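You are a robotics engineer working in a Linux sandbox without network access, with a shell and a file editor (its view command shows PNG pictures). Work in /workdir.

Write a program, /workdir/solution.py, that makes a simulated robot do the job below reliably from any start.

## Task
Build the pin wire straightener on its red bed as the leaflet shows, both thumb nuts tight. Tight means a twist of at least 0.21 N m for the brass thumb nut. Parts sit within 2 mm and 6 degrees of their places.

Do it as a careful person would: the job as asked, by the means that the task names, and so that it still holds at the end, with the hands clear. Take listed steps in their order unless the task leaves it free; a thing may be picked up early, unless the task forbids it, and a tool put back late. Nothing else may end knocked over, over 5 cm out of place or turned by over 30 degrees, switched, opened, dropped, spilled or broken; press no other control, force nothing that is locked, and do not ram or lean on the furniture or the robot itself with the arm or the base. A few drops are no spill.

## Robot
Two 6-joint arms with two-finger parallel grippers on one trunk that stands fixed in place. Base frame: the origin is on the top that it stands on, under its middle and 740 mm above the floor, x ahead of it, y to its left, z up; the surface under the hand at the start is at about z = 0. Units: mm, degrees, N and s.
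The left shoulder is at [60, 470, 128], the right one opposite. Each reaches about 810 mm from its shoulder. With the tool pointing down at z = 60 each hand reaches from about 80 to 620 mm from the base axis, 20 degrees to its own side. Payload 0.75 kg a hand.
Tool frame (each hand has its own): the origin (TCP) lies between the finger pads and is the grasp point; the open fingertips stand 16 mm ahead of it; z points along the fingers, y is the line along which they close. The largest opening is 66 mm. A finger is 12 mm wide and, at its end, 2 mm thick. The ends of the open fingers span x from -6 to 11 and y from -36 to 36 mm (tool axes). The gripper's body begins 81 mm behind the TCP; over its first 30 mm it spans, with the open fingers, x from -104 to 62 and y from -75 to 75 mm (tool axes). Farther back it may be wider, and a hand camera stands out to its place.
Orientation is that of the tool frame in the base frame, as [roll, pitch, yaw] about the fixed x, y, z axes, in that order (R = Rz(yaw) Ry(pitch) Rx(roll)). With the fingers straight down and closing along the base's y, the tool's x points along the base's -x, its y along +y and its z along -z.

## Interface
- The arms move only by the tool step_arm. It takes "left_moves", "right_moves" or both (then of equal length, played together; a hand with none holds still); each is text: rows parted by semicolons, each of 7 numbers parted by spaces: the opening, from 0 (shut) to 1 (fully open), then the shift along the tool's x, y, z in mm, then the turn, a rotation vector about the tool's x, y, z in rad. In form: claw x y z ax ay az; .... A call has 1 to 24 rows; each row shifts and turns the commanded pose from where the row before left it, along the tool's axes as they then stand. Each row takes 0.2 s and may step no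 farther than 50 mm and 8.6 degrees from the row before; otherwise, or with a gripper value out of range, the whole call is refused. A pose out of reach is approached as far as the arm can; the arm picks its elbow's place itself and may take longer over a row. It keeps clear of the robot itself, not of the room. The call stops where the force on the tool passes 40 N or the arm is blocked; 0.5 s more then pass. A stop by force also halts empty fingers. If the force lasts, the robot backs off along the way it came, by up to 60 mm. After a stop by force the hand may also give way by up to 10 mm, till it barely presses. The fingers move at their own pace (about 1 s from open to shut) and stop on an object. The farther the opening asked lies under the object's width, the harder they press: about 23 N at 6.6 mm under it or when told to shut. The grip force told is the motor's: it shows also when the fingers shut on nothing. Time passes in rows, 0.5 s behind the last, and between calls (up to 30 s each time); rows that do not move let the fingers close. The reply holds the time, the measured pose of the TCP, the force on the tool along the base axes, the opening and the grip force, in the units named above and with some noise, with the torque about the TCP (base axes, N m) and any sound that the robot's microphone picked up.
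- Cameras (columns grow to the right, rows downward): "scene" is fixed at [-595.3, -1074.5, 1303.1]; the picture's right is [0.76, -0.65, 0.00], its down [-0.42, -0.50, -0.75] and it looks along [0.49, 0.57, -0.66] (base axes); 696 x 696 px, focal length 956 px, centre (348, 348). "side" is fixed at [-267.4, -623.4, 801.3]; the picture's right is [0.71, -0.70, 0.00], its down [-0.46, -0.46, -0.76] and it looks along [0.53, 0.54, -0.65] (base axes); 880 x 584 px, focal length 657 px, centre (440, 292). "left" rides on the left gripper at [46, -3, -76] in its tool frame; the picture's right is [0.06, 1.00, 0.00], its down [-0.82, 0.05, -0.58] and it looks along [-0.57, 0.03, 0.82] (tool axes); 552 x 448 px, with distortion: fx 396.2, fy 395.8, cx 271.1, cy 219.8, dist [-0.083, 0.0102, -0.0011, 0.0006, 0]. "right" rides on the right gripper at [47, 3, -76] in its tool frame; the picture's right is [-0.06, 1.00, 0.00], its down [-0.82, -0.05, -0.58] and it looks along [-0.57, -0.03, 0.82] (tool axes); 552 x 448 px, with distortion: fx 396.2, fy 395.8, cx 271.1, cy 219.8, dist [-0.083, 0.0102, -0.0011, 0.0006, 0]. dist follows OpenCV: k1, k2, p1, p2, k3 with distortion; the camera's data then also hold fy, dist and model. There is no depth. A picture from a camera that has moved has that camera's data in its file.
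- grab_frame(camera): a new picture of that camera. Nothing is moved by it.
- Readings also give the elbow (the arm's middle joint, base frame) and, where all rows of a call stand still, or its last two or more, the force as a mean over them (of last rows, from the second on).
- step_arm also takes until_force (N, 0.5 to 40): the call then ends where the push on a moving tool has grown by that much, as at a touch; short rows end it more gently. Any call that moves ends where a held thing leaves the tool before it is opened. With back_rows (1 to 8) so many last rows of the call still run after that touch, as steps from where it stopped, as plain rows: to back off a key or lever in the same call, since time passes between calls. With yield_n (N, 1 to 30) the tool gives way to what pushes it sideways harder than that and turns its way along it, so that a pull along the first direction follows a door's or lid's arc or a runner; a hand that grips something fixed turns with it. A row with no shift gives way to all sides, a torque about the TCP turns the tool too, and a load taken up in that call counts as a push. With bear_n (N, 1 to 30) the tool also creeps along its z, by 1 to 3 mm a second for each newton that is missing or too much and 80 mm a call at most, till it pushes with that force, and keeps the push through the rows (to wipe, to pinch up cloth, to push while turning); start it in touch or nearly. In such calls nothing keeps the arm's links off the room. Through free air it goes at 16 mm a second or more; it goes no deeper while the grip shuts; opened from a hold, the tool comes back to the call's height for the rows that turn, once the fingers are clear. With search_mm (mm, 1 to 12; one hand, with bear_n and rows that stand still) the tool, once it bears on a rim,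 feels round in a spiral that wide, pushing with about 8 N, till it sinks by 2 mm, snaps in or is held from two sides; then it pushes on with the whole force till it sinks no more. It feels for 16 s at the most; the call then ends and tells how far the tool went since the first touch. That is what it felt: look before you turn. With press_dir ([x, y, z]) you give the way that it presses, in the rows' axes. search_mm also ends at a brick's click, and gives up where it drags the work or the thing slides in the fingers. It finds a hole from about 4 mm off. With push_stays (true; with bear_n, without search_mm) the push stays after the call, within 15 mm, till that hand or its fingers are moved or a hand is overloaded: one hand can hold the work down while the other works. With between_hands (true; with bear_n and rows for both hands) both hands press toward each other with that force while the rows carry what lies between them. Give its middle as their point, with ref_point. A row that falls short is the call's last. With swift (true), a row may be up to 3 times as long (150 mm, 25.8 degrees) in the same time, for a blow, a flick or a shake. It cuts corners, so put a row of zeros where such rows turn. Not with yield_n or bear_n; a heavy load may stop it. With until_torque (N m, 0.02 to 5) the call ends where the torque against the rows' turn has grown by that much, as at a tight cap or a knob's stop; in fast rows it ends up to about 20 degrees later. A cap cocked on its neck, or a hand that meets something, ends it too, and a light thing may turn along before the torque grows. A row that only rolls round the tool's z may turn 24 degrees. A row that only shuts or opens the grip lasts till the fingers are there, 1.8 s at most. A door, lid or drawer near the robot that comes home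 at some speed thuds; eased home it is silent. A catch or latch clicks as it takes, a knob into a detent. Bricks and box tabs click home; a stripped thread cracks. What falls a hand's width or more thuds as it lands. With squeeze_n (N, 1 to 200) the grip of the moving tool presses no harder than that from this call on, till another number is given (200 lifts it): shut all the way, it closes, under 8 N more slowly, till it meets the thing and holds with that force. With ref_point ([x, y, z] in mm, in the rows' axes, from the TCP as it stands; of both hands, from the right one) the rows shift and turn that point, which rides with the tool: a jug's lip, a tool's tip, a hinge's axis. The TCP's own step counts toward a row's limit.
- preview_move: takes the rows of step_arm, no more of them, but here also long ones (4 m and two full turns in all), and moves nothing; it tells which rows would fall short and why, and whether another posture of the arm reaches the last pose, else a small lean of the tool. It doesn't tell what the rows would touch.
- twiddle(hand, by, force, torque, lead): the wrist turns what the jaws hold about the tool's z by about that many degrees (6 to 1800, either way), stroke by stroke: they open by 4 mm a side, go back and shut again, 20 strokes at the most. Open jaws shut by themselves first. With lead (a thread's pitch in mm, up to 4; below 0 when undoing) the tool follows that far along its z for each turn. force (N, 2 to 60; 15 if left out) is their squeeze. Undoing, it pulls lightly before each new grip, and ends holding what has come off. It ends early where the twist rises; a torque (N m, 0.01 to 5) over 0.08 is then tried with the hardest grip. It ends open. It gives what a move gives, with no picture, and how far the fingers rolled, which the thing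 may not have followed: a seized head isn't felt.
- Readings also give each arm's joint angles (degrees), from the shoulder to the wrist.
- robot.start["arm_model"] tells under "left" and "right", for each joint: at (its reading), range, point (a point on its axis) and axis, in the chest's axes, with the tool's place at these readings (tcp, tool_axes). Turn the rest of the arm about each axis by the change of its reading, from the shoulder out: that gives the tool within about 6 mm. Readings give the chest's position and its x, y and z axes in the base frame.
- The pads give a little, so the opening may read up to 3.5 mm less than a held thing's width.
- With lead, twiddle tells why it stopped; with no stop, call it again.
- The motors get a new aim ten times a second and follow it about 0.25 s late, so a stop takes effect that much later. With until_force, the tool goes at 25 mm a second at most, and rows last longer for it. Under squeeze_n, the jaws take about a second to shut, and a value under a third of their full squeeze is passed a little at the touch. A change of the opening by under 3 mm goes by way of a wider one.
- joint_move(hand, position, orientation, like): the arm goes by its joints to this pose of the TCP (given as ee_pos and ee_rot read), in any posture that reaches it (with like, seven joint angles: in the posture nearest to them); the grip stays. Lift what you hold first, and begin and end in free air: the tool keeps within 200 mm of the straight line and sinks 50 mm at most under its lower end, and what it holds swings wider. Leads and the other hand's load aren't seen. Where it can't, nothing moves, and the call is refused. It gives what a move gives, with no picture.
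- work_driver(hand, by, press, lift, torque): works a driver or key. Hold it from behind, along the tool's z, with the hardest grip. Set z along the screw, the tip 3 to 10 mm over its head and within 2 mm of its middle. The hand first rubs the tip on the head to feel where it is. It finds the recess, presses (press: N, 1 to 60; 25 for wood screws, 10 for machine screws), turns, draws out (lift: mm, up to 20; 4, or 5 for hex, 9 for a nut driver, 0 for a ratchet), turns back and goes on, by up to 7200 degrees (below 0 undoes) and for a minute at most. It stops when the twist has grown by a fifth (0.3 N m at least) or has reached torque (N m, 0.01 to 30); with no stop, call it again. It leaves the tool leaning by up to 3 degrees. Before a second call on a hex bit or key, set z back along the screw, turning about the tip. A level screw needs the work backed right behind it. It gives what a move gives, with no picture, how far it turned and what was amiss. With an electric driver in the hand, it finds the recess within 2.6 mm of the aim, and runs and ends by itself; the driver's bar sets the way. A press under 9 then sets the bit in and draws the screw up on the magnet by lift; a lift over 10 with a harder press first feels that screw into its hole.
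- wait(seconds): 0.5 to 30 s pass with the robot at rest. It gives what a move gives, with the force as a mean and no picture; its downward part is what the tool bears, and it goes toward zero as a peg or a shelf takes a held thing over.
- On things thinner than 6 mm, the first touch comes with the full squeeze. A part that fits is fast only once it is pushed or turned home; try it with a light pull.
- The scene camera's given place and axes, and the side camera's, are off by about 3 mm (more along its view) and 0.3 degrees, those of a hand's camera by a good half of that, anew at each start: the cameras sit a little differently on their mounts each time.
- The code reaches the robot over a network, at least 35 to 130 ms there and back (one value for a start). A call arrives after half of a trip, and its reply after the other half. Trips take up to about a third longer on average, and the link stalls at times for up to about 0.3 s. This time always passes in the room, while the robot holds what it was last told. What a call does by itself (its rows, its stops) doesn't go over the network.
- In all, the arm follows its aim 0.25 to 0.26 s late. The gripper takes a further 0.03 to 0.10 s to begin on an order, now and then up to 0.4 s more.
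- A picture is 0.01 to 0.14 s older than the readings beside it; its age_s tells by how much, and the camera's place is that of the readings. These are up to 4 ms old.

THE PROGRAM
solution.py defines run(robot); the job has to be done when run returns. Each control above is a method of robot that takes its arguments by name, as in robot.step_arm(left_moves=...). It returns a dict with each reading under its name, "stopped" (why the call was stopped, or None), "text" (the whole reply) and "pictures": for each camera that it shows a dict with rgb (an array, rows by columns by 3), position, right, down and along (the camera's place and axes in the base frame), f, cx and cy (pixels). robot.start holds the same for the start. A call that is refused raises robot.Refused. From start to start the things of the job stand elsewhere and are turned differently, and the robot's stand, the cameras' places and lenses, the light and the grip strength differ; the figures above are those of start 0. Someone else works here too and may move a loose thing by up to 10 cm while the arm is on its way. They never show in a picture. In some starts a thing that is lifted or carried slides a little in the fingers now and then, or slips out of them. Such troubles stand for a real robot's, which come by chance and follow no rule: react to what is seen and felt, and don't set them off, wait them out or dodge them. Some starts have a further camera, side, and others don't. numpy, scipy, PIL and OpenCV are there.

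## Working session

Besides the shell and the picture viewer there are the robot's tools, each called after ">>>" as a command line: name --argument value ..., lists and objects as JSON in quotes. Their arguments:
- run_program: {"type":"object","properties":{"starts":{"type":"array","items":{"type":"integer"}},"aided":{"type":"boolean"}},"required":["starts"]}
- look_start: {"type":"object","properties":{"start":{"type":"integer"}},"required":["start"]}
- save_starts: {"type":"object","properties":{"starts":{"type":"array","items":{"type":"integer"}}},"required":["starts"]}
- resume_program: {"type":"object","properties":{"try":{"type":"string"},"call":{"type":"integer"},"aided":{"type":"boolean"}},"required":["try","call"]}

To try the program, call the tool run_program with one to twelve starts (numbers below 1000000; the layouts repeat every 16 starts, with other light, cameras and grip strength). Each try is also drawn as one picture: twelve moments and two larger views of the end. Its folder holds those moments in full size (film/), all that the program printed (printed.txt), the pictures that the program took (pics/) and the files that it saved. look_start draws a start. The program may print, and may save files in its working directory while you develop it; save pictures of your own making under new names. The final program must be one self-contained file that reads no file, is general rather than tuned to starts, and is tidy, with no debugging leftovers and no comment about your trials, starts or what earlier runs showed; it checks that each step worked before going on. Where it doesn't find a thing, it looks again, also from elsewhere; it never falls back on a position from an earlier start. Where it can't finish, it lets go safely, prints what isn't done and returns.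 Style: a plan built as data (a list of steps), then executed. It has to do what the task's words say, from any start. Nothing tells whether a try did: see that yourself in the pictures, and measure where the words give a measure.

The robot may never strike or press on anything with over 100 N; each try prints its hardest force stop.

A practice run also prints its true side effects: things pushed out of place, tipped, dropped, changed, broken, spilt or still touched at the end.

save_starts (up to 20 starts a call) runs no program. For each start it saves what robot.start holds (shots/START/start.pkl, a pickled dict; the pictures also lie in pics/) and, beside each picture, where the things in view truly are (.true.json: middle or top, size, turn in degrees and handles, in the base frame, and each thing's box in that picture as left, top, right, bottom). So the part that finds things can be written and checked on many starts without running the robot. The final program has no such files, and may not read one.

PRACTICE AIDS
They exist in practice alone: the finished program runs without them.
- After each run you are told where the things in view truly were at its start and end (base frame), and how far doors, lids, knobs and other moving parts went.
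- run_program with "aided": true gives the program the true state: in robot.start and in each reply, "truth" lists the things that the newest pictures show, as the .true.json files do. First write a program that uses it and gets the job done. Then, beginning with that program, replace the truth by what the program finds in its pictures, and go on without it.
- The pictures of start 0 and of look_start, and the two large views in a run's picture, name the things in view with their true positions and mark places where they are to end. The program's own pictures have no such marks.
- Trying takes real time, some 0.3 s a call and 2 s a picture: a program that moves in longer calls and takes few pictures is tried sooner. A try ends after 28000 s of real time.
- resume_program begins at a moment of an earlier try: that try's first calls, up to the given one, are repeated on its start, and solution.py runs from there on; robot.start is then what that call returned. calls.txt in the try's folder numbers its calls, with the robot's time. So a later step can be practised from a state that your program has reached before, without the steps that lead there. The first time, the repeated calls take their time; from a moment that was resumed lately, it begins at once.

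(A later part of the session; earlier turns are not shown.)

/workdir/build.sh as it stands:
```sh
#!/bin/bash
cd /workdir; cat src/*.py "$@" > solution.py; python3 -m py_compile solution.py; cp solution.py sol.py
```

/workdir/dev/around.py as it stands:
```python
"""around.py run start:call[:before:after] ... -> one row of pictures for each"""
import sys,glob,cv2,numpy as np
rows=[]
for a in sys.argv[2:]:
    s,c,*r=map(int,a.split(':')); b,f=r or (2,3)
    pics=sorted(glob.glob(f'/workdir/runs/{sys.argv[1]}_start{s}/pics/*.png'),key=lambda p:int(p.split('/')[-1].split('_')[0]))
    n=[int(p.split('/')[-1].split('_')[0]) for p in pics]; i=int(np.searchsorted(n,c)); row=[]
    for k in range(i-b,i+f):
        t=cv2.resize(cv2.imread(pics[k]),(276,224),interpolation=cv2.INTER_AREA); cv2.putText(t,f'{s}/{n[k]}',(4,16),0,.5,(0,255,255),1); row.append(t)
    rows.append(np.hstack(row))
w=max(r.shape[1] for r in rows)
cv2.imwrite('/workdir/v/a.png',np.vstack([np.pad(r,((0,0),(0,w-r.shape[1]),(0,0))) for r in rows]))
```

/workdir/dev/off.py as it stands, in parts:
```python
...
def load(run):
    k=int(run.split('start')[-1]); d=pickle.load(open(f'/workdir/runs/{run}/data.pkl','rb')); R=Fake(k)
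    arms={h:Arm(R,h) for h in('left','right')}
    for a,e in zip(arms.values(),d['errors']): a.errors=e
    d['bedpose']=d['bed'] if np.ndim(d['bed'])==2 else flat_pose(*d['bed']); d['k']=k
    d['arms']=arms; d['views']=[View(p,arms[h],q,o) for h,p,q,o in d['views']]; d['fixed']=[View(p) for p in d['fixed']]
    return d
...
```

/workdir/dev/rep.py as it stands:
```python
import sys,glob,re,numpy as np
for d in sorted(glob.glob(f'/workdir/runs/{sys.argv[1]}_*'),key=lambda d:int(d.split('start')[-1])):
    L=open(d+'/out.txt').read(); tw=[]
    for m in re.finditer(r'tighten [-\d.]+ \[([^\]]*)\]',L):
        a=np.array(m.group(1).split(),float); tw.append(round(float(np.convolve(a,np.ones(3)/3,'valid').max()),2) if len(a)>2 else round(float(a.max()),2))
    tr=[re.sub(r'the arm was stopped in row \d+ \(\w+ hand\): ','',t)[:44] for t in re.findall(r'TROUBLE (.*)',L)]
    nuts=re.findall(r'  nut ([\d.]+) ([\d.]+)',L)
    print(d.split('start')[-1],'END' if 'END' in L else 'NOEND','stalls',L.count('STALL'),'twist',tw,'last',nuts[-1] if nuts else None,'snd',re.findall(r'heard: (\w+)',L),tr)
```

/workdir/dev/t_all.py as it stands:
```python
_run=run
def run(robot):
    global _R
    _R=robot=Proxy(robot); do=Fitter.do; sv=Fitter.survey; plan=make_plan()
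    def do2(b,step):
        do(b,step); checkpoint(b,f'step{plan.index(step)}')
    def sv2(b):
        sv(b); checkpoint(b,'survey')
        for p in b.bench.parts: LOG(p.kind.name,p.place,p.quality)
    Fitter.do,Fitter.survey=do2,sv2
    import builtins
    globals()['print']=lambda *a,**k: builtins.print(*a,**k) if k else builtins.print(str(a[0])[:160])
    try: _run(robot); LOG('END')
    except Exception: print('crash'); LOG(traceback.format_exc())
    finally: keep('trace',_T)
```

View /workdir/v/a.png

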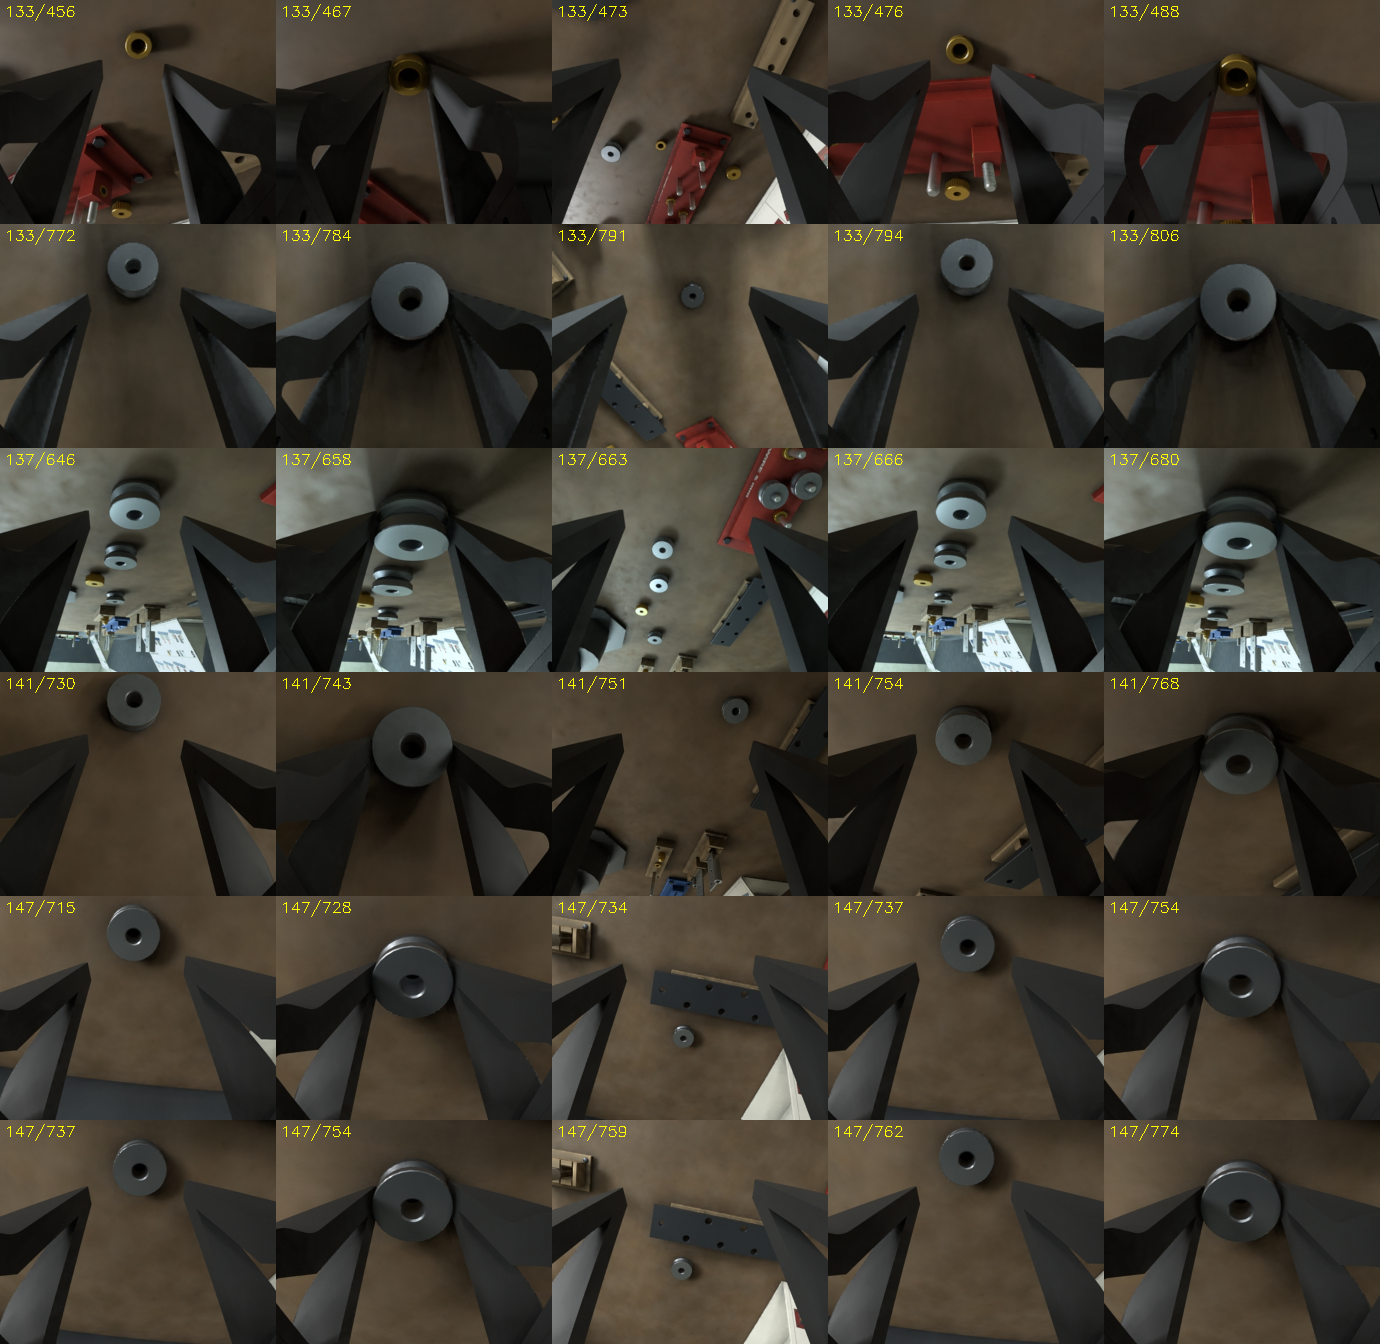

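View /workdir/v/b.png

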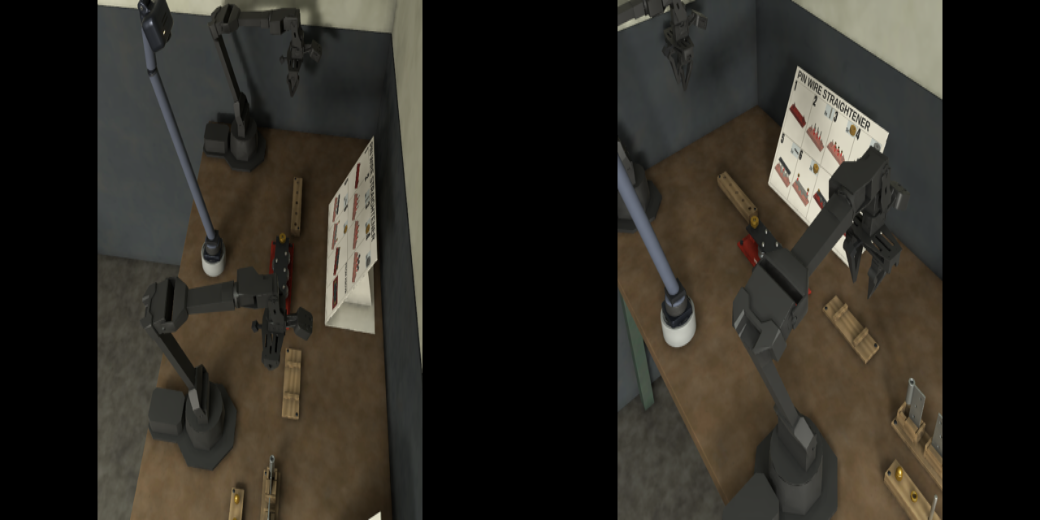

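```bash
cd /workdir && python3 dev/around.py 023 135:477:1:4 135:524:1:4 140:470:1:4 148:425:1:5; python3 - <<'EOF'
import glob,json,numpy as np
for s,a,b in ((135,440,620),(140,460,500),(148,420,465)):
    pics=sorted(glob.glob(f'/workdir/runs/023_start{s}/pics/*t.json'),key=lambda p:int(p.split('/')[-1].split('_')[0]))
    o=[]
    for p in pics:
        n=int(p.split('/')[-1].split('_')[0]); j=json.load(open(p))
        if a<=n<=b: o.append((n,*map(int,np.array(j['position'])+98*np.array(j['along']))))
    print(s,o)
EOF
```

```text
135 [(441, 184, -164, 69), (452, 182, -164, 13), (456, 313, -93, 92), (477, 310, -96, 110), (480, 182, -105, 68), (493, 184, -105, 11), (497, 276, -71, 88), (524, 278, -70, 110), (528, 401, 72, 66), (538, 409, 64, 16), (542, 311, -36, 91), (562, 314, -37, 111), (566, 188, -158, 63), (570, 128, 221, 65), (583, 128, 215, 15), (587, 275, -11, 85), (609, 278, -12, 110), (612, 101, 219, 71), (615, 274, 387, 69)]
140 [(470, 357, -34, 110), (475, 416, 88, 69), (478, 426, 108, 68), (490, 435, 98, 16), (494, 319, -21, 95)]
148 [(422, 325, -22, 108), (425, 231, 225, 69), (438, 228, 226, 62), (443, 240, 176, 223), (446, 169, 293, 228), (449, 313, 298, 64), (461, 322, 299, 14), (465, 363, 17, 87)]
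```

View /workdir/v/a.png

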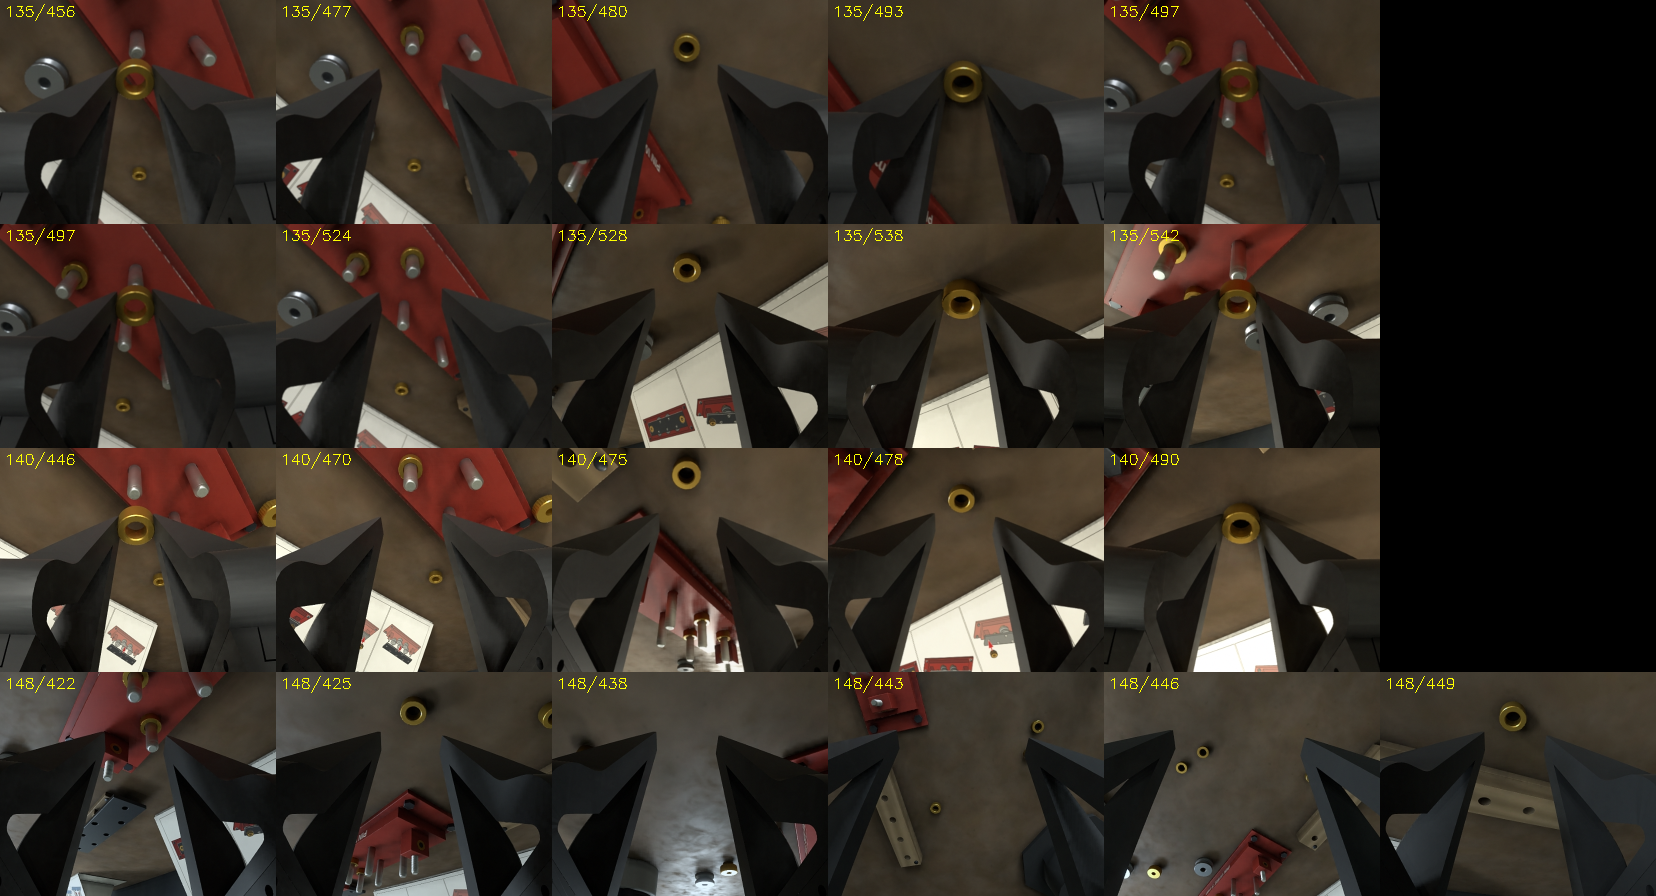

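```bash
cd /workdir && cat dev/t_inject.py && python3 dev/rep.py 018 | cut -c1-330
```

```text
# dev only: drop the held part at a random row of a carry
_k=int(os.getcwd().split('start')[-1]); _rng=np.random.default_rng(_k); _armed=[False]
_steps=set(_rng.choice(5,3,replace=False)) if _k%3==0 else set(_rng.choice(range(5,10),2,replace=False))|set(_rng.choice(range(10,15),2,replace=False))|{16+2*int(_rng.integers(2))}
_send=Arm.send; _do=Fitter.do; _swing=Scout.swing; _in=[False]
def _do2(b,step):
    _armed[0]=make_plan().index(step) in _steps; return _do(b,step)
def _swing2(b,arm,pose):
    _in[0]=True
    try: return _swing(b,arm,pose)
    finally: _in[0]=False
def _send2(a,aims,**o):
    if not(_armed[0] and _in[0] and a.held and len(aims)>=5): return _send(a,aims,**o)
    _armed[0]=False; aims=np.array(aims)[:24]; k=int(_rng.integers(0,max(1,int(len(aims)*0.7)-1))); part=aims[:k+4]
    (key,text),=a._rows(part).items(); rows=[r.split() for r in text.split(';')]
    for r in rows[k:]: r[0]=str((a.held.kind.width+14)/66)
    a._take_reply(a.robot.step_arm(**{key:';'.join(map(' '.join,rows))}),part); a.set_opening(0); a.rest(2)
    LOG('INJECT',a.held.kind.name,k,len(aims),a.pose[:3,3],a.width); a.reply['stopped']='injected'; return a.reply
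Arm.send,Fitter.do,Scout.swing=_send2,_do2,_swing2
80 END stalls 0 twist [0.37, 0.36] last ('54.22', '0.8') snd ['thud', 'thud', 'thud'] ['the held thing left the tool; the commanded ', 'the arm was injected', 'the arm was injected', 'the arm was injected', 'the held thing left the tool; the commanded ', 'the arm was injected', 'the arm was injected']
81 END stalls 0 twist [] last None snd [] ['the arm was injected', 'no hand can bring the axle to its place', 'no hand can bring the axle to its place', 'no hand can bring the axle to its place', 'no hand can bring the axle to its place', 'no hand can bring the axle to its place', 'no hand can bring the axle to its place', 'no h
82 END stalls 0 twist [] last None snd ['thud'] ['the arm was injected', 'the arm was injected', 'no spacer is to be seen', 'no spacer is to be seen', 'no spacer is to be seen', 'no spacer is to be seen', 'no spacer is to be seen', 'no spacer is to be seen', 'no spacer is to be seen']
83 END stalls 12 twist [0.41] last ('53.96', '0.89') snd [] ['the arm was injected', 'the arm was injected', 'the arm was injected', 'the roller is not where it was', 'the arm was injected', 'a move was refused (row 1 steps farther than', 'the arm was injected', 'no thumb nut is to be seen', 'no thumb nut is to be seen', 'no thu
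84 END stalls 0 twist [] last None snd [] ['the arm was injected', 'the fingers did not close well on the axle', 'the axle is not where it was', 'no hand can bring the axle to its place', 'no hand can bring the axle to its place', 'no hand can bring the axle to its place', 'no hand can bring the axle to its place', 'no hand can 
86 END stalls 0 twist [0.41, 0.37] last ('53.07', '0.74') snd ['thud', 'thud'] ['the fingers did not close well on the spacer', 'the spacer is not where it was', 'the arm was injected', 'the arm was injected', 'the arm was injected', 'the held thing left the tool; the commanded ', 'the roller slipped out of the fingers', 'the ar
87 END stalls 0 twist [] last None snd [] ['the arm was injected', 'no hand can bring the axle to its place', 'no hand can bring the axle to its place', 'no hand can bring the axle to its place', 'no hand can bring the axle to its place', 'no hand can bring the axle to its place', 'no hand can bring the axle to its place', 'no h
88 END stalls 0 twist [0.34] last ('55.82', '0.44') snd ['thud'] ['the arm was injected', 'the arm was injected', 'the arm was injected', 'the arm was injected', 'the arm was injected', 'no thumb nut is to be seen', 'the thumb nut does not show in its place', 'the thumb nut slipped out of the fingers', 'no thumb nut is to be see
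89 END stalls 0 twist [0.28, 0.28, 0.32, 0.3, 0.2, 0.11, 0.36] last ('54.79', '0.88') snd ['thud'] ['the arm was injected', 'the arm was injected', 'the arm was injected', 'the arm was injected', 'the arm was injected']
91 END stalls 0 twist [] last None snd ['thud'] ['the arm was injected', 'the arm was injected', 'no hand can bring the spacer to its place', 'no hand can bring the spacer to its place', 'no hand can bring the spacer to its place', 'no hand can bring the spacer to its place', 'no hand can bring the spacer to its place', 'no hand
93 END stalls 0 twist [] last None snd [] ['no axle is to be seen', 'the arm was injected', 'the axle is not where it was', 'the axle is not where it was', 'the axle is not where it was', 'the axle is not where it was', 'the axle is not where it was', 'the axle is not where it was', 'the axle is not where it was']
94 END stalls 0 twist [] last None snd ['thud'] ['the arm was injected', 'the spacer is not where it was', 'the arm was injected', 'the roller slipped out of the fingers', 'the arm was injected', 'the roller slipped out of the fingers', 'the roller slipped out of the fingers', 'the arm was injected', 'no roller is to be seen', '
```

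```bash
cd /workdir && ./build.sh dev/harness.py dev/t_inject.py dev/t_all.py && wc -l solution.py
```

```text
2130 solution.py
```

>>> run_program --starts '[81,82,83,84,87,88,91,93,94,96]' --aided true

```text
start 81: the program ran to its end; ended at 1421 s after 854 calls; force stops 0; side effects: none; picture: runs/024_start81/film.png
truly, at the start (base frame, mm): roller axle middle [330.0, 324.0, 34.0], turned -90.0 degrees; brass spacer middle [271.0, 144.0, 5.0], turned -109.0 degrees; grooved roller middle [101.0, -238.0, 9.0], turned 156.0 degrees; roller axle middle [330.0, 282.0, 34.0], turned -90.0 degrees; brass spacer middle [422.0, 221.0, 5.0], turned -99.0 degrees; grooved roller middle [378.0, -128.0, 9.0], turned -108.0 degrees; roller axle middle [330.0, 240.0, 34.0], turned -90.0 degrees; brass spacer middle [521.0, 268.0, 5.0], turned 171.0 degrees; grooved roller middle [156.0, -25.0, 9.0], turned -124.0 degrees; roller axle middle [330.0, 198.0, 34.0], turned -90.0 degrees; brass spacer middle [192.0, 63.0, 5.0], turned 156.0 degrees; grooved roller middle [207.0, -452.0, 9.0], turned 40.0 degrees; roller axle middle [330.0, 156.0, 34.0], turned -90.0 degrees; brass spacer middle [217.0, 170.0, 5.0], turned -12.0 degrees; grooved roller middle [163.0, -156.0, 9.0], turned 146.0 degrees; black bridge plate middle [350.0, -330.0, 21.0], turned -90.0 degrees
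truly, at the end (base frame, mm): roller axle middle [263.0, -12.0, 32.0], turned -127.0 degrees; brass spacer middle [271.0, 144.0, 5.0], turned -109.0 degrees; grooved roller middle [101.0, -238.0, 9.0], turned 156.0 degrees; roller axle middle [298.0, -40.0, 32.0], turned -134.0 degrees; brass spacer middle [422.0, 221.0, 5.0], turned -99.0 degrees; grooved roller middle [378.0, -128.0, 9.0], turned -108.0 degrees; roller axle middle [263.0, -68.0, 32.0], turned 8.0 degrees; brass spacer middle [521.0, 268.0, 5.0], turned 171.0 degrees; grooved roller middle [156.0, -25.0, 9.0], turned -124.0 degrees; roller axle middle [337.0, 81.0, 5.0], turned -174.0 degrees; brass spacer middle [192.0, 63.0, 5.0], turned 156.0 degrees; grooved roller middle [207.0, -452.0, 9.0], turned 40.0 degrees; roller axle middle [297.0, -96.0, 32.0], turned -58.0 degrees; brass spacer middle [217.0, 170.0, 5.0], turned -12.0 degrees; grooved roller middle [163.0, -156.0, 9.0], turned 146.0 degrees; black bridge plate middle [350.0, -330.0, 21.0], turned -90.0 degrees
Stopped because no axle is to be seen. Not done: put the axle at (17.5, 56) on the bed; put the spacer at (17.5, -56) on the bed; put the spacer at (-17.5, -28)

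start 82: the program ran to its end; ended at 1551 s after 1115 calls; force stops 0; side effects: none; picture: runs/024_start82/film.png
truly, at the start (base frame, mm): roller axle middle [380.0, 424.0, 34.0], turned -90.0 degrees; brass spacer middle [256.0, 493.0, 5.0], turned -143.0 degrees; grooved roller middle [262.0, 201.0, 9.0], turned -12.0 degrees; roller axle middle [380.0, 382.0, 34.0], turned -90.0 degrees; brass spacer middle [458.0, 102.0, 5.0], turned 75.0 degrees; grooved roller middle [279.0, -152.0, 9.0], turned 108.0 degrees; roller axle middle [380.0, 340.0, 34.0], turned -90.0 degrees; brass spacer middle [251.0, -41.0, 5.0], turned -76.0 degrees; grooved roller middle [241.0, -311.0, 9.0], turned 168.0 degrees; roller axle middle [380.0, 298.0, 34.0], turned -90.0 degrees; brass spacer middle [459.0, 47.0, 5.0], turned -143.0 degrees; grooved roller middle [181.0, -13.0, 9.0], turned 26.0 degrees; roller axle middle [380.0, 256.0, 34.0], turned -90.0 degrees; brass spacer middle [108.0, 204.0, 5.0], turned -74.0 degrees; grooved roller middle [305.0, -219.0, 9.0], turned -86.0 degrees; black bridge plate middle [400.0, -230.0, 21.0], turned -90.0 degrees
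truly, at the end (base frame, mm): roller axle middle [348.0, 116.0, 32.0], turned -126.0 degrees; brass spacer middle [347.0, 116.0, 25.0], turned -172.0 degrees; grooved roller middle [347.0, 61.0, 38.0], turned 33.0 degrees; roller axle middle [313.0, 88.0, 32.0], turned -123.0 degrees; brass spacer middle [348.0, 60.0, 25.0], turned 79.0 degrees; grooved roller middle [314.0, 88.0, 38.0], turned 168.0 degrees; roller axle middle [347.0, 61.0, 32.0], turned -127.0 degrees; brass spacer middle [347.0, 4.0, 25.0], turned -91.0 degrees; grooved roller middle [299.0, -154.0, 18.0], turned -146.0 degrees; roller axle middle [312.0, 32.0, 32.0], turned -124.0 degrees; brass spacer middle [312.0, 32.0, 25.0], turned -151.0 degrees; grooved roller middle [312.0, 32.0, 38.0], turned 115.0 degrees; roller axle middle [347.0, 3.0, 32.0], turned -127.0 degrees; brass spacer middle [313.0, 88.0, 25.0], turned -43.0 degrees; grooved roller middle [347.0, 3.0, 38.0], turned 121.0 degrees; black bridge plate middle [400.0, -230.0, 21.0], turned -90.0 degrees
Stopped because no roller is to be seen. Not done: put the roller at (17.5, 56) on the bed; put the bridge plate at (0, 0) on the bed; put the thumb nut at (0,

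start 83: the program ran to its end; ended at 1535 s after 1323 calls; force stops 0; side effects: none; picture: runs/024_start83/film.png
truly, at the start (base frame, mm): roller axle middle [380.0, 324.0, 34.0], turned -90.0 degrees; brass spacer middle [410.0, -45.0, 5.0], turned 67.0 degrees; grooved roller middle [247.0, -90.0, 9.0], turned 65.0 degrees; roller axle middle [380.0, 282.0, 34.0], turned -90.0 degrees; brass spacer middle [323.0, 200.0, 5.0], turned -126.0 degrees; grooved roller middle [129.0, -172.0, 9.0], turned -170.0 degrees; roller axle middle [380.0, 240.0, 34.0], turned -90.0 degrees; brass spacer middle [238.0, 303.0, 5.0], turned 29.0 degrees; grooved roller middle [421.0, -102.0, 9.0], turned 57.0 degrees; roller axle middle [380.0, 198.0, 34.0], turned -90.0 degrees; brass spacer middle [263.0, 53.0, 5.0], turned -25.0 degrees; grooved roller middle [541.0, -357.0, 9.0], turned -178.0 degrees; roller axle middle [380.0, 156.0, 34.0], turned -90.0 degrees; brass spacer middle [103.0, 225.0, 5.0], turned -165.0 degrees; grooved roller middle [62.0, -295.0, 9.0], turned -96.0 degrees; black bridge plate middle [400.0, -330.0, 21.0], turned -90.0 degrees
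truly, at the end (base frame, mm): roller axle middle [348.0, 16.0, 32.0], turned -124.0 degrees; brass spacer middle [348.0, -95.0, 25.0], turned 105.0 degrees; grooved roller middle [313.0, -68.0, 38.0], turned 21.0 degrees; roller axle middle [312.0, -12.0, 32.0], turned -124.0 degrees; brass spacer middle [348.0, -40.0, 25.0], turned -76.0 degrees; grooved roller middle [312.0, -11.0, 38.0], turned 107.0 degrees; roller axle middle [348.0, -40.0, 32.0], turned -139.0 degrees; brass spacer middle [348.0, 16.0, 25.0], turned 15.0 degrees; grooved roller middle [348.0, -40.0, 38.0], turned 13.0 degrees; roller axle middle [313.0, -68.0, 32.0], turned -146.0 degrees; brass spacer middle [313.0, -68.0, 25.0], turned 32.0 degrees; grooved roller middle [348.0, -95.0, 38.0], turned -88.0 degrees; roller axle middle [348.0, -96.0, 32.0], turned -147.0 degrees; brass spacer middle [313.0, -12.0, 25.0], turned -90.0 degrees; grooved roller middle [348.0, 16.0, 38.0], turned 106.0 degrees; black bridge plate middle [330.0, -40.0, 51.0], turned -90.0 degrees

start 84: the program ran to its end; ended at 1704 s after 1336 calls; force stops 0; side effects: none; picture: runs/024_start84/film.png
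truly, at the start (base frame, mm): roller axle middle [380.0, 374.0, 34.0], turned -90.0 degrees; brass spacer middle [262.0, 135.0, 5.0], turned 112.0 degrees; grooved roller middle [336.0, -408.0, 9.0], turned -85.0 degrees; roller axle middle [380.0, 332.0, 34.0], turned -90.0 degrees; brass spacer middle [115.0, 186.0, 5.0], turned -49.0 degrees; grooved roller middle [241.0, -200.0, 9.0], turned -64.0 degrees; roller axle middle [380.0, 290.0, 34.0], turned -90.0 degrees; brass spacer middle [226.0, 221.0, 5.0], turned -137.0 degrees; grooved roller middle [112.0, -78.0, 9.0], turned -153.0 degrees; roller axle middle [380.0, 248.0, 34.0], turned -90.0 degrees; brass spacer middle [337.0, 230.0, 5.0], turned 16.0 degrees; grooved roller middle [249.0, 25.0, 9.0], turned 130.0 degrees; roller axle middle [380.0, 206.0, 34.0], turned -90.0 degrees; brass spacer middle [306.0, 291.0, 5.0], turned -134.0 degrees; grooved roller middle [314.0, -173.0, 9.0], turned 2.0 degrees; black bridge plate middle [400.0, -280.0, 21.0], turned -90.0 degrees
truly, at the end (base frame, mm): roller axle middle [348.0, 66.0, 32.0], turned -123.0 degrees; brass spacer middle [348.0, -46.0, 25.0], turned 59.0 degrees; grooved roller middle [348.0, 67.0, 38.0], turned 6.0 degrees; roller axle middle [312.0, 38.0, 32.0], turned -126.0 degrees; brass spacer middle [313.0, 38.0, 25.0], turned -26.0 degrees; grooved roller middle [348.0, -45.0, 38.0], turned -11.0 degrees; roller axle middle [348.0, 10.0, 32.0], turned 81.0 degrees; brass spacer middle [348.0, 10.0, 25.0], turned -143.0 degrees; grooved roller middle [312.0, 38.0, 38.0], turned -94.0 degrees; roller axle middle [313.0, -18.0, 32.0], turned 49.0 degrees; brass spacer middle [313.0, -18.0, 25.0], turned -45.0 degrees; grooved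 roller middle [348.0, 10.0, 38.0], turned 93.0 degrees; roller axle middle [348.0, -46.0, 32.0], turned -31.0 degrees; brass spacer middle [348.0, 67.0, 25.0], turned -136.0 degrees; grooved roller middle [313.0, -17.0, 38.0], turned -29.0 degrees; black bridge plate middle [331.0, 11.0, 51.0], turned -90.0 degrees

start 87: the program ran to its end; ended at 1946 s after 1205 calls; force stops 3, the hardest at 45 N; side effects: none; picture: runs/024_start87/film.png
truly, at the start (base frame, mm): roller axle middle [330.0, 324.0, 34.0], turned -90.0 degrees; brass spacer middle [398.0, 63.0, 5.0], turned -50.0 degrees; grooved roller middle [412.0, -36.0, 9.0], turned -88.0 degrees; roller axle middle [330.0, 282.0, 34.0], turned -90.0 degrees; brass spacer middle [107.0, 208.0, 5.0], turned -130.0 degrees; grooved roller middle [33.0, -98.0, 9.0], turned 163.0 degrees; roller axle middle [330.0, 240.0, 34.0], turned -90.0 degrees; brass spacer middle [171.0, -104.0, 5.0], turned 59.0 degrees; grooved roller middle [235.0, -273.0, 9.0], turned 117.0 degrees; roller axle middle [330.0, 198.0, 34.0], turned -90.0 degrees; brass spacer middle [272.0, 385.0, 5.0], turned -5.0 degrees; grooved roller middle [389.0, -108.0, 9.0], turned -36.0 degrees; roller axle middle [330.0, 156.0, 34.0], turned -90.0 degrees; brass spacer middle [187.0, -156.0, 5.0], turned -29.0 degrees; grooved roller middle [193.0, -402.0, 9.0], turned -137.0 degrees; black bridge plate middle [350.0, -330.0, 21.0], turned -90.0 degrees
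truly, at the end (base frame, mm): roller axle middle [297.0, -40.0, 32.0], turned -128.0 degrees; brass spacer middle [398.0, 63.0, 5.0], turned -50.0 degrees; grooved roller middle [412.0, -36.0, 9.0], turned -88.0 degrees; roller axle middle [342.0, 247.0, 50.0], turned -96.0 degrees; brass spacer middle [107.0, 208.0, 5.0], turned -130.0 degrees; grooved roller middle [33.0, -98.0, 9.0], turned 163.0 degrees; roller axle middle [262.0, -68.0, 32.0], turned -49.0 degrees; brass spacer middle [171.0, -104.0, 5.0], turned 59.0 degrees; grooved roller middle [235.0, -273.0, 9.0], turned 117.0 degrees; roller axle middle [297.0, -96.0, 32.0], turned -149.0 degrees; brass spacer middle [272.0, 385.0, 5.0], turned -5.0 degrees; grooved roller middle [389.0, -108.0, 9.0], turned -36.0 degrees; roller axle middle [464.0, 106.0, 5.0], turned -179.0 degrees; brass spacer middle [187.0, -156.0, 5.0], turned -29.0 degrees; grooved roller middle [193.0, -402.0, 9.0], turned -137.0 degrees; black bridge plate middle [350.0, -330.0, 21.0], turned -90.0 degrees
Stopped because no axle is to be seen. Not done: put the axle at (-17.5, 28) on the bed; put the axle at (17.5, 56) on the bed; put the spacer at (17.5, -56) on

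start 88: the program ran to its end; ended at 1816 s after 1418 calls; force stops 0; side effects: none; picture: runs/024_start88/film.png
truly, at the start (base frame, mm): roller axle middle [330.0, 324.0, 34.0], turned -90.0 degrees; brass spacer middle [221.0, 92.0, 5.0], turned 177.0 degrees; grooved roller middle [83.0, -337.0, 9.0], turned 152.0 degrees; roller axle middle [330.0, 282.0, 34.0], turned -90.0 degrees; brass spacer middle [205.0, 52.0, 5.0], turned 16.0 degrees; grooved roller middle [190.0, -50.0, 9.0], turned -134.0 degrees; roller axle middle [330.0, 240.0, 34.0], turned -90.0 degrees; brass spacer middle [225.0, 136.0, 5.0], turned -127.0 degrees; grooved roller middle [270.0, -199.0, 9.0], turned -88.0 degrees; roller axle middle [330.0, 198.0, 34.0], turned -90.0 degrees; brass spacer middle [90.0, -117.0, 5.0], turned 168.0 degrees; grooved roller middle [172.0, -371.0, 9.0], turned 86.0 degrees; roller axle middle [330.0, 156.0, 34.0], turned -90.0 degrees; brass spacer middle [144.0, 5.0, 5.0], turned -29.0 degrees; grooved roller middle [359.0, -161.0, 9.0], turned -68.0 degrees; black bridge plate middle [350.0, -330.0, 21.0], turned -90.0 degrees
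truly, at the end (base frame, mm): roller axle middle [297.0, 16.0, 32.0], turned -125.0 degrees; brass spacer middle [298.0, -40.0, 25.0], turned 127.0 degrees; grooved roller middle [297.0, 16.0, 38.0], turned -59.0 degrees; roller axle middle [262.0, -12.0, 32.0], turned -131.0 degrees; brass spacer middle [297.0, -96.0, 25.0], turned 39.0 degrees; grooved roller middle [298.0, -40.0, 38.0], turned 161.0 degrees; roller axle middle [298.0, -40.0, 32.0], turned -135.0 degrees; brass spacer middle [262.0, -12.0, 25.0], turned -119.0 degrees; grooved roller middle [262.0, -68.0, 38.0], turned -170.0 degrees; roller axle middle [262.0, -68.0, 32.0], turned -79.0 degrees; brass spacer middle [297.0, 16.0, 25.0], turned 137.0 degrees; grooved roller middle [298.0, -96.0, 38.0], turned 126.0 degrees; roller axle middle [298.0, -96.0, 32.0], turned -146.0 degrees; brass spacer middle [262.0, -68.0, 25.0], turned -45.0 degrees; grooved roller middle [262.0, -12.0, 38.0], turned -83.0 degrees; black bridge plate middle [280.0, -39.0, 51.0], turned -90.0 degrees
Stopped because no thumb nut is to be seen. Not done: put the thumb nut at (0, 98) on the bed; tighten the thumb nut at (0, 98) on the bed.

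start 91: the program ran to its end; ended at 1540 s after 1322 calls; force stops 0; side effects: none; picture: runs/024_start91/film.png
truly, at the start (base frame, mm): roller axle middle [330.0, 324.0, 34.0], turned -90.0 degrees; brass spacer middle [150.0, -16.0, 5.0], turned -18.0 degrees; grooved roller middle [407.0, -150.0, 9.0], turned -87.0 degrees; roller axle middle [330.0, 282.0, 34.0], turned -90.0 degrees; brass spacer middle [351.0, 70.0, 5.0], turned -53.0 degrees; grooved roller middle [465.0, -300.0, 9.0], turned -132.0 degrees; roller axle middle [330.0, 240.0, 34.0], turned -90.0 degrees; brass spacer middle [248.0, 232.0, 5.0], turned 55.0 degrees; grooved roller middle [231.0, -328.0, 9.0], turned 58.0 degrees; roller axle middle [330.0, 198.0, 34.0], turned -90.0 degrees; brass spacer middle [199.0, 154.0, 5.0], turned -120.0 degrees; grooved roller middle [155.0, 67.0, 9.0], turned 63.0 degrees; roller axle middle [330.0, 156.0, 34.0], turned -90.0 degrees; brass spacer middle [290.0, 110.0, 5.0], turned -48.0 degrees; grooved roller middle [136.0, -187.0, 9.0], turned 34.0 degrees; black bridge plate middle [350.0, -330.0, 21.0], turned -90.0 degrees
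truly, at the end (base frame, mm): roller axle middle [298.0, 16.0, 32.0], turned -126.0 degrees; brass spacer middle [298.0, -96.0, 25.0], turned -40.0 degrees; grooved roller middle [297.0, -40.0, 38.0], turned -150.0 degrees; roller axle middle [263.0, -12.0, 32.0], turned -134.0 degrees; brass spacer middle [262.0, -68.0, 25.0], turned 49.0 degrees; grooved roller middle [298.0, 16.0, 38.0], turned -119.0 degrees; roller axle middle [297.0, -40.0, 32.0], turned -133.0 degrees; brass spacer middle [298.0, 16.0, 25.0], turned 48.0 degrees; grooved roller middle [297.0, -96.0, 38.0], turned 122.0 degrees; roller axle middle [262.0, -68.0, 32.0], turned -77.0 degrees; brass spacer middle [263.0, -12.0, 25.0], turned -111.0 degrees; grooved roller middle [263.0, -12.0, 38.0], turned 115.0 degrees; roller axle middle [297.0, -96.0, 32.0], turned -148.0 degrees; brass spacer middle [297.0, -40.0, 25.0], turned 92.0 degrees; grooved roller middle [262.0, -68.0, 38.0], turned -16.0 degrees; black bridge plate middle [280.0, -41.0, 51.0], turned -90.0 degrees

start 93: the program ran to its end; ended at 772 s after 517 calls; force stops 0; side effects: none; picture: runs/024_start93/film.png
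truly, at the start (base frame, mm): roller axle middle [380.0, 574.0, 34.0], turned -90.0 degrees; brass spacer middle [553.0, 441.0, 5.0], turned -59.0 degrees; grooved roller middle [208.0, -190.0, 9.0], turned 19.0 degrees; roller axle middle [380.0, 532.0, 34.0], turned -90.0 degrees; brass spacer middle [280.0, 434.0, 5.0], turned 30.0 degrees; grooved roller middle [326.0, -39.0, 9.0], turned 105.0 degrees; roller axle middle [380.0, 490.0, 34.0], turned -90.0 degrees; brass spacer middle [267.0, 312.0, 5.0], turned -112.0 degrees; grooved roller middle [297.0, -134.0, 9.0], turned -37.0 degrees; roller axle middle [380.0, 448.0, 34.0], turned -90.0 degrees; brass spacer middle [252.0, 494.0, 5.0], turned -41.0 degrees; grooved roller middle [250.0, 109.0, 9.0], turned -22.0 degrees; roller axle middle [380.0, 406.0, 34.0], turned -90.0 degrees; brass spacer middle [445.0, 387.0, 5.0], turned 32.0 degrees; grooved roller middle [45.0, 158.0, 9.0], turned 158.0 degrees; black bridge plate middle [400.0, -80.0, 21.0], turned -90.0 degrees
truly, at the end (base frame, mm): roller axle middle [380.0, 574.0, 34.0], turned -90.0 degrees; grooved roller middle [208.0, -190.0, 9.0], turned 19.0 degrees; roller axle middle [380.0, 532.0, 34.0], turned -90.0 degrees; brass spacer middle [280.0, 434.0, 5.0], turned 30.0 degrees; grooved roller middle [326.0, -39.0, 9.0], turned 105.0 degrees; roller axle middle [387.0, 469.0, 50.0], turned -100.0 degrees; brass spacer middle [267.0, 312.0, 5.0], turned -112.0 degrees; grooved roller middle [297.0, -134.0, 9.0], turned -37.0 degrees; roller axle middle [312.0, 182.0, 32.0], turned -143.0 degrees; brass spacer middle [252.0, 494.0, 5.0], turned -41.0 degrees; grooved roller middle [250.0, 109.0, 9.0], turned -22.0 degrees;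 roller axle middle [347.0, 154.0, 32.0], turned -127.0 degrees; brass spacer middle [445.0, 387.0, 5.0], turned 32.0 degrees; grooved roller middle [45.0, 158.0, 9.0], turned 158.0 degrees; black bridge plate middle [400.0, -80.0, 21.0], turned -90.0 degrees; brass thumb nut middle [222.0, 215.0, 9.0], turned 42.0 degrees
Stopped because the axle is not where it was. Not done: put the axle at (17.5, 0) on the bed; put the axle at (-17.5, 28) on the bed; put the axle at (17.5, 56)

start 94: the program ran to its end; ended at 2093 s after 1400 calls; force stops 0; side effects: none; picture: runs/024_start94/film.png
truly, at the start (base frame, mm): roller axle middle [380.0, 324.0, 34.0], turned -90.0 degrees; brass spacer middle [355.0, 374.0, 5.0], turned 6.0 degrees; grooved roller middle [226.0, -455.0, 9.0], turned -149.0 degrees; roller axle middle [380.0, 282.0, 34.0], turned -90.0 degrees; brass spacer middle [421.0, -185.0, 5.0], turned -118.0 degrees; grooved roller middle [176.0, -282.0, 9.0], turned 17.0 degrees; roller axle middle [380.0, 240.0, 34.0], turned -90.0 degrees; brass spacer middle [156.0, 47.0, 5.0], turned -98.0 degrees; grooved roller middle [217.0, -97.0, 9.0], turned 71.0 degrees; roller axle middle [380.0, 198.0, 34.0], turned -90.0 degrees; brass spacer middle [222.0, 359.0, 5.0], turned -138.0 degrees; grooved roller middle [563.0, -364.0, 9.0], turned 59.0 degrees; roller axle middle [380.0, 156.0, 34.0], turned -90.0 degrees; brass spacer middle [575.0, 232.0, 5.0], turned 5.0 degrees; grooved roller middle [112.0, -79.0, 9.0], turned 68.0 degrees; black bridge plate middle [400.0, -330.0, 21.0], turned -90.0 degrees
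truly, at the end (base frame, mm): roller axle middle [347.0, 16.0, 32.0], turned -123.0 degrees; brass spacer middle [347.0, 17.0, 25.0], turned -10.0 degrees; grooved roller middle [348.0, -96.0, 38.0], turned -84.0 degrees; roller axle middle [312.0, -13.0, 32.0], turned -136.0 degrees; brass spacer middle [347.0, -96.0, 25.0], turned -124.0 degrees; grooved roller middle [312.0, -67.0, 38.0], turned -29.0 degrees; roller axle middle [348.0, -40.0, 32.0], turned -135.0 degrees; brass spacer middle [312.0, -68.0, 25.0], turned -116.0 degrees; grooved roller middle [348.0, -40.0, 38.0], turned 3.0 degrees; roller axle middle [312.0, -67.0, 32.0], turned -146.0 degrees; brass spacer middle [312.0, -13.0, 25.0], turned -71.0 degrees; grooved roller middle [312.0, -13.0, 38.0], turned -38.0 degrees; roller axle middle [348.0, -96.0, 32.0], turned -158.0 degrees; brass spacer middle [348.0, -40.0, 25.0], turned -17.0 degrees; grooved roller middle [133.0, -70.0, 18.0], turned 92.0 degrees; black bridge plate middle [400.0, -330.0, 21.0], turned -90.0 degrees
Stopped because no roller is to be seen. Not done: put the roller at (17.5, 56) on the bed; put the bridge plate at (0, 0) on the bed; put the thumb nut at (0,

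start 96: the program ran to its end; ended at 464 s after 331 calls; force stops 0; side effects: none; picture: runs/024_start96/film.png
truly, at the start (base frame, mm): roller axle middle [330.0, 374.0, 34.0], turned -90.0 degrees; brass spacer middle [195.0, 315.0, 5.0], turned -106.0 degrees; grooved roller middle [185.0, -158.0, 9.0], turned -65.0 degrees; roller axle middle [330.0, 332.0, 34.0], turned -90.0 degrees; brass spacer middle [183.0, 76.0, 5.0], turned -138.0 degrees; grooved roller middle [421.0, -298.0, 9.0], turned 11.0 degrees; roller axle middle [330.0, 290.0, 34.0], turned -90.0 degrees; brass spacer middle [80.0, 233.0, 5.0], turned -74.0 degrees; grooved roller middle [98.0, -321.0, 9.0], turned 170.0 degrees; roller axle middle [330.0, 248.0, 34.0], turned -90.0 degrees; brass spacer middle [271.0, 338.0, 5.0], turned 104.0 degrees; grooved roller middle [218.0, -348.0, 9.0], turned -75.0 degrees; roller axle middle [330.0, 206.0, 34.0], turned -90.0 degrees; brass spacer middle [345.0, 60.0, 5.0], turned -140.0 degrees; grooved roller middle [110.0, -16.0, 9.0], turned 1.0 degrees; black bridge plate middle [350.0, -280.0, 21.0], turned -90.0 degrees
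truly, at the end (base frame, mm): roller axle middle [330.0, 374.0, 34.0], turned -90.0 degrees; brass spacer middle [195.0, 315.0, 5.0], turned -106.0 degrees; grooved roller middle [185.0, -158.0, 9.0], turned -65.0 degrees; roller axle middle [330.0, 332.0, 34.0], turned -90.0 degrees; brass spacer middle [183.0, 76.0, 5.0], turned -138.0 degrees; grooved roller middle [421.0, -298.0, 9.0], turned 11.0 degrees; roller axle middle [461.0, 182.0, 5.0], turned -18.0 degrees; brass spacer middle [80.0, 233.0, 5.0], turned -74.0 degrees; grooved roller middle [98.0, -321.0, 9.0], turned 170.0 degrees; roller axle middle [262.0, -18.0, 32.0], turned -112.0 degrees; brass spacer middle [271.0, 338.0, 5.0], turned 104.0 degrees; grooved roller middle [218.0, -348.0, 9.0], turned -75.0 degrees; roller axle middle [298.0, -46.0, 32.0], turned -90.0 degrees; brass spacer middle [345.0, 60.0, 5.0], turned -140.0 degrees; grooved roller middle [110.0, -16.0, 9.0], turned 1.0 degrees; black bridge plate middle [350.0, -280.0, 21.0], turned -90.0 degrees
Stopped because the axle is not where it was. Not done: put the axle at (17.5, 0) on the bed; put the axle at (-17.5, 28) on the bed; put the axle at (17.5, 56)
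```

```bash
cd /workdir && cp clean.py solution.py
for s in 81 87 93 96; do echo "== $s"; grep -E "INJECT|TROUBLE|tumbled!|sight|STEP|stopped in" runs/024_start$s/out.txt | tac | awk '/INJECT/{n++} {print} n>=1{exit}' | tac | cut -c1-170 | head -14; done
```

```text
== 81
[214 290] INJECT axle 2 12 [314.46  50.33 135.63] 0.3
[214 290] TROUBLE the arm was injected
[224 305]   tumbled! [338.71  82.86  10.22] [ 0.15 -0.98 -0.16] 0.58 3
[227 310] STEP put the axle at (-17.5, -28) on the bed [315.66 109.01  52.  ] 14.46 ('left', 20, 322, 292) None
[230 313]   sight axle [315.66 109.01  52.  ] [308.86 106.01  52.  ] 1
[244 327] TROUBLE the fingers did not close well on the axle
[244 327] STEP put the axle at (-17.5, -28) on the bed [308.86 106.01  52.  ] 15.21 ('left', 20, 255, 292) None
[247 332]   sight axle [308.86 106.01  52.  ] [308.86 106.01  52.  ] 0
[247 332] TROUBLE the axle is not where it was
[256 346]   tumbled! [338.72  82.37   9.79] [ 0.15 -0.97 -0.17] 0.6 3
[256 346] STEP put the axle at (-17.5, -28) on the bed [334.75 107.68  14.25] 32.69 ('left', 54, 202, 232) None
[260 362]   sight axle [334.75 107.68  14.25] [337.59 107.23  14.09] 0.55
[260 362] TROUBLE the axle is not where it was
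[270 381]   tumbled! [338.75  82.4    9.95] [ 0.15 -0.97 -0.17] 0.59 3
== 87
[526 787] INJECT axle 2 11 [356.26  98.52 109.7 ] 0.1
[526 787] TROUBLE the arm was injected
[577 855]   tumbled! [ 496.71 -113.31   83.52] [ 0.42 -0.83 -0.36] 0.42 3
[593 883]   tumbled! [-25.37   8.6   59.96] [-0.36 -0.7   0.61] 0.34 3
[612 914]   tumbled! [ 514.99 -112.92   45.86] [-0.27 -0.96  0.11] 0.35 3
[618 925]   tumbled! [ 517.27 -108.94   45.06] [-0.17 -0.92  0.36] 0.41 3
[636 952] STEP put the axle at (17.5, 0) on the bed [476.83  79.35   5.  ] inf None None
[636 952] STEP put the axle at (17.5, 0) on the bed [340.43 319.39  60.  ] 13.91 ('left', 15, 330, 292) None
[640 988]   sight axle [340.43 319.39  60.  ] [340.43 322.59  60.  ] 1
[738 1130] STEP put the axle at (-17.5, 28) on the bed [476.83  79.35   5.  ] inf None None
[738 1130] TROUBLE no hand can bring a axle to its place
[808 1263] TROUBLE no axle is to be seen
[867 1372] TROUBLE no axle is to be seen
[937 1486] TROUBLE no axle is to be seen
== 93
[214 293] INJECT axle 2 11 [394.81 338.69  93.1 ] 0.0
[214 293] TROUBLE the arm was injected
[246 342]   tumbled! [509.16 351.99  85.29] [-0.09 -0.83  0.56] 0.53 3
[255 356]   tumbled! [364.72 478.82  86.41] [ 0.71 -0.24 -0.66] 0.35 3
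[258 360] STEP put the axle at (17.5, 0) on the bed [393.69 468.61  52.  ] 9.26 ('left', 0, 0, 315) None
[261 363]   sight axle [393.69 468.61  52.  ] [393.69 468.61  52.  ] 0
[261 363] TROUBLE the axle is not where it was
[294 413]   tumbled! [367.03 478.27  82.4 ] [ 0.8  -0.27 -0.53] 0.32 3
[297 418] STEP put the axle at (17.5, 0) on the bed [394.36 468.51  52.  ] 10.43 ('left', 0, 67, 315) None
[300 422]   sight axle [394.36 468.51  52.  ] [394.36 468.51  52.  ] 0
[300 422] TROUBLE the axle is not where it was
[334 475]   tumbled! [364.9  478.52  87.13] [ 0.71 -0.22 -0.67] 0.36 3
[337 480] STEP put the axle at (17.5, 0) on the bed [394.05 468.18  52.  ] 10.43 ('left', 0, 292, 315) None
[340 484]   sight axle [394.05 468.18  52.  ] [394.05 468.18  52.  ] 0
== 96
[213 287] INJECT axle 3 10 [328.52  77.27  91.24] 0.1
[213 287] TROUBLE the arm was injected
[223 299] STEP put the axle at (17.5, 0) on the bed [431.45 193.    52.  ] 11.39 ('left', 0, 300, 292) None
[226 302]   sight axle [431.45 193.    52.  ] [431.45 193.    52.  ] 0
[226 302] TROUBLE the axle is not where it was
[235 313] STEP put the axle at (17.5, 0) on the bed [430.23 193.72  52.  ] 11.74 ('left', 5, 30, 292) None
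[238 318]   sight axle [430.23 193.72  52.  ] [430.23 193.72  52.  ] 0
[238 318] TROUBLE the axle is not where it was
[247 334]   tumbled! [463.12 186.81   6.17] [-0.2  -0.97 -0.13] 0.44 3
[256 345] STEP put the axle at (17.5, 0) on the bed [430.29 192.95  52.  ] 12.16 ('left', 5, 232, 292) None
[259 350]   sight axle [430.29 192.95  52.  ] [430.29 192.95  52.  ] 0
[259 350] TROUBLE the axle is not where it was
[268 365]   tumbled! [463.26 187.06   6.55] [-0.21 -0.97 -0.14] 0.42 3
[277 375] STEP put the axle at (17.5, 0) on the bed [430.36 193.13  52.  ] 12.89 ('left', 5, 97, 292) None
```

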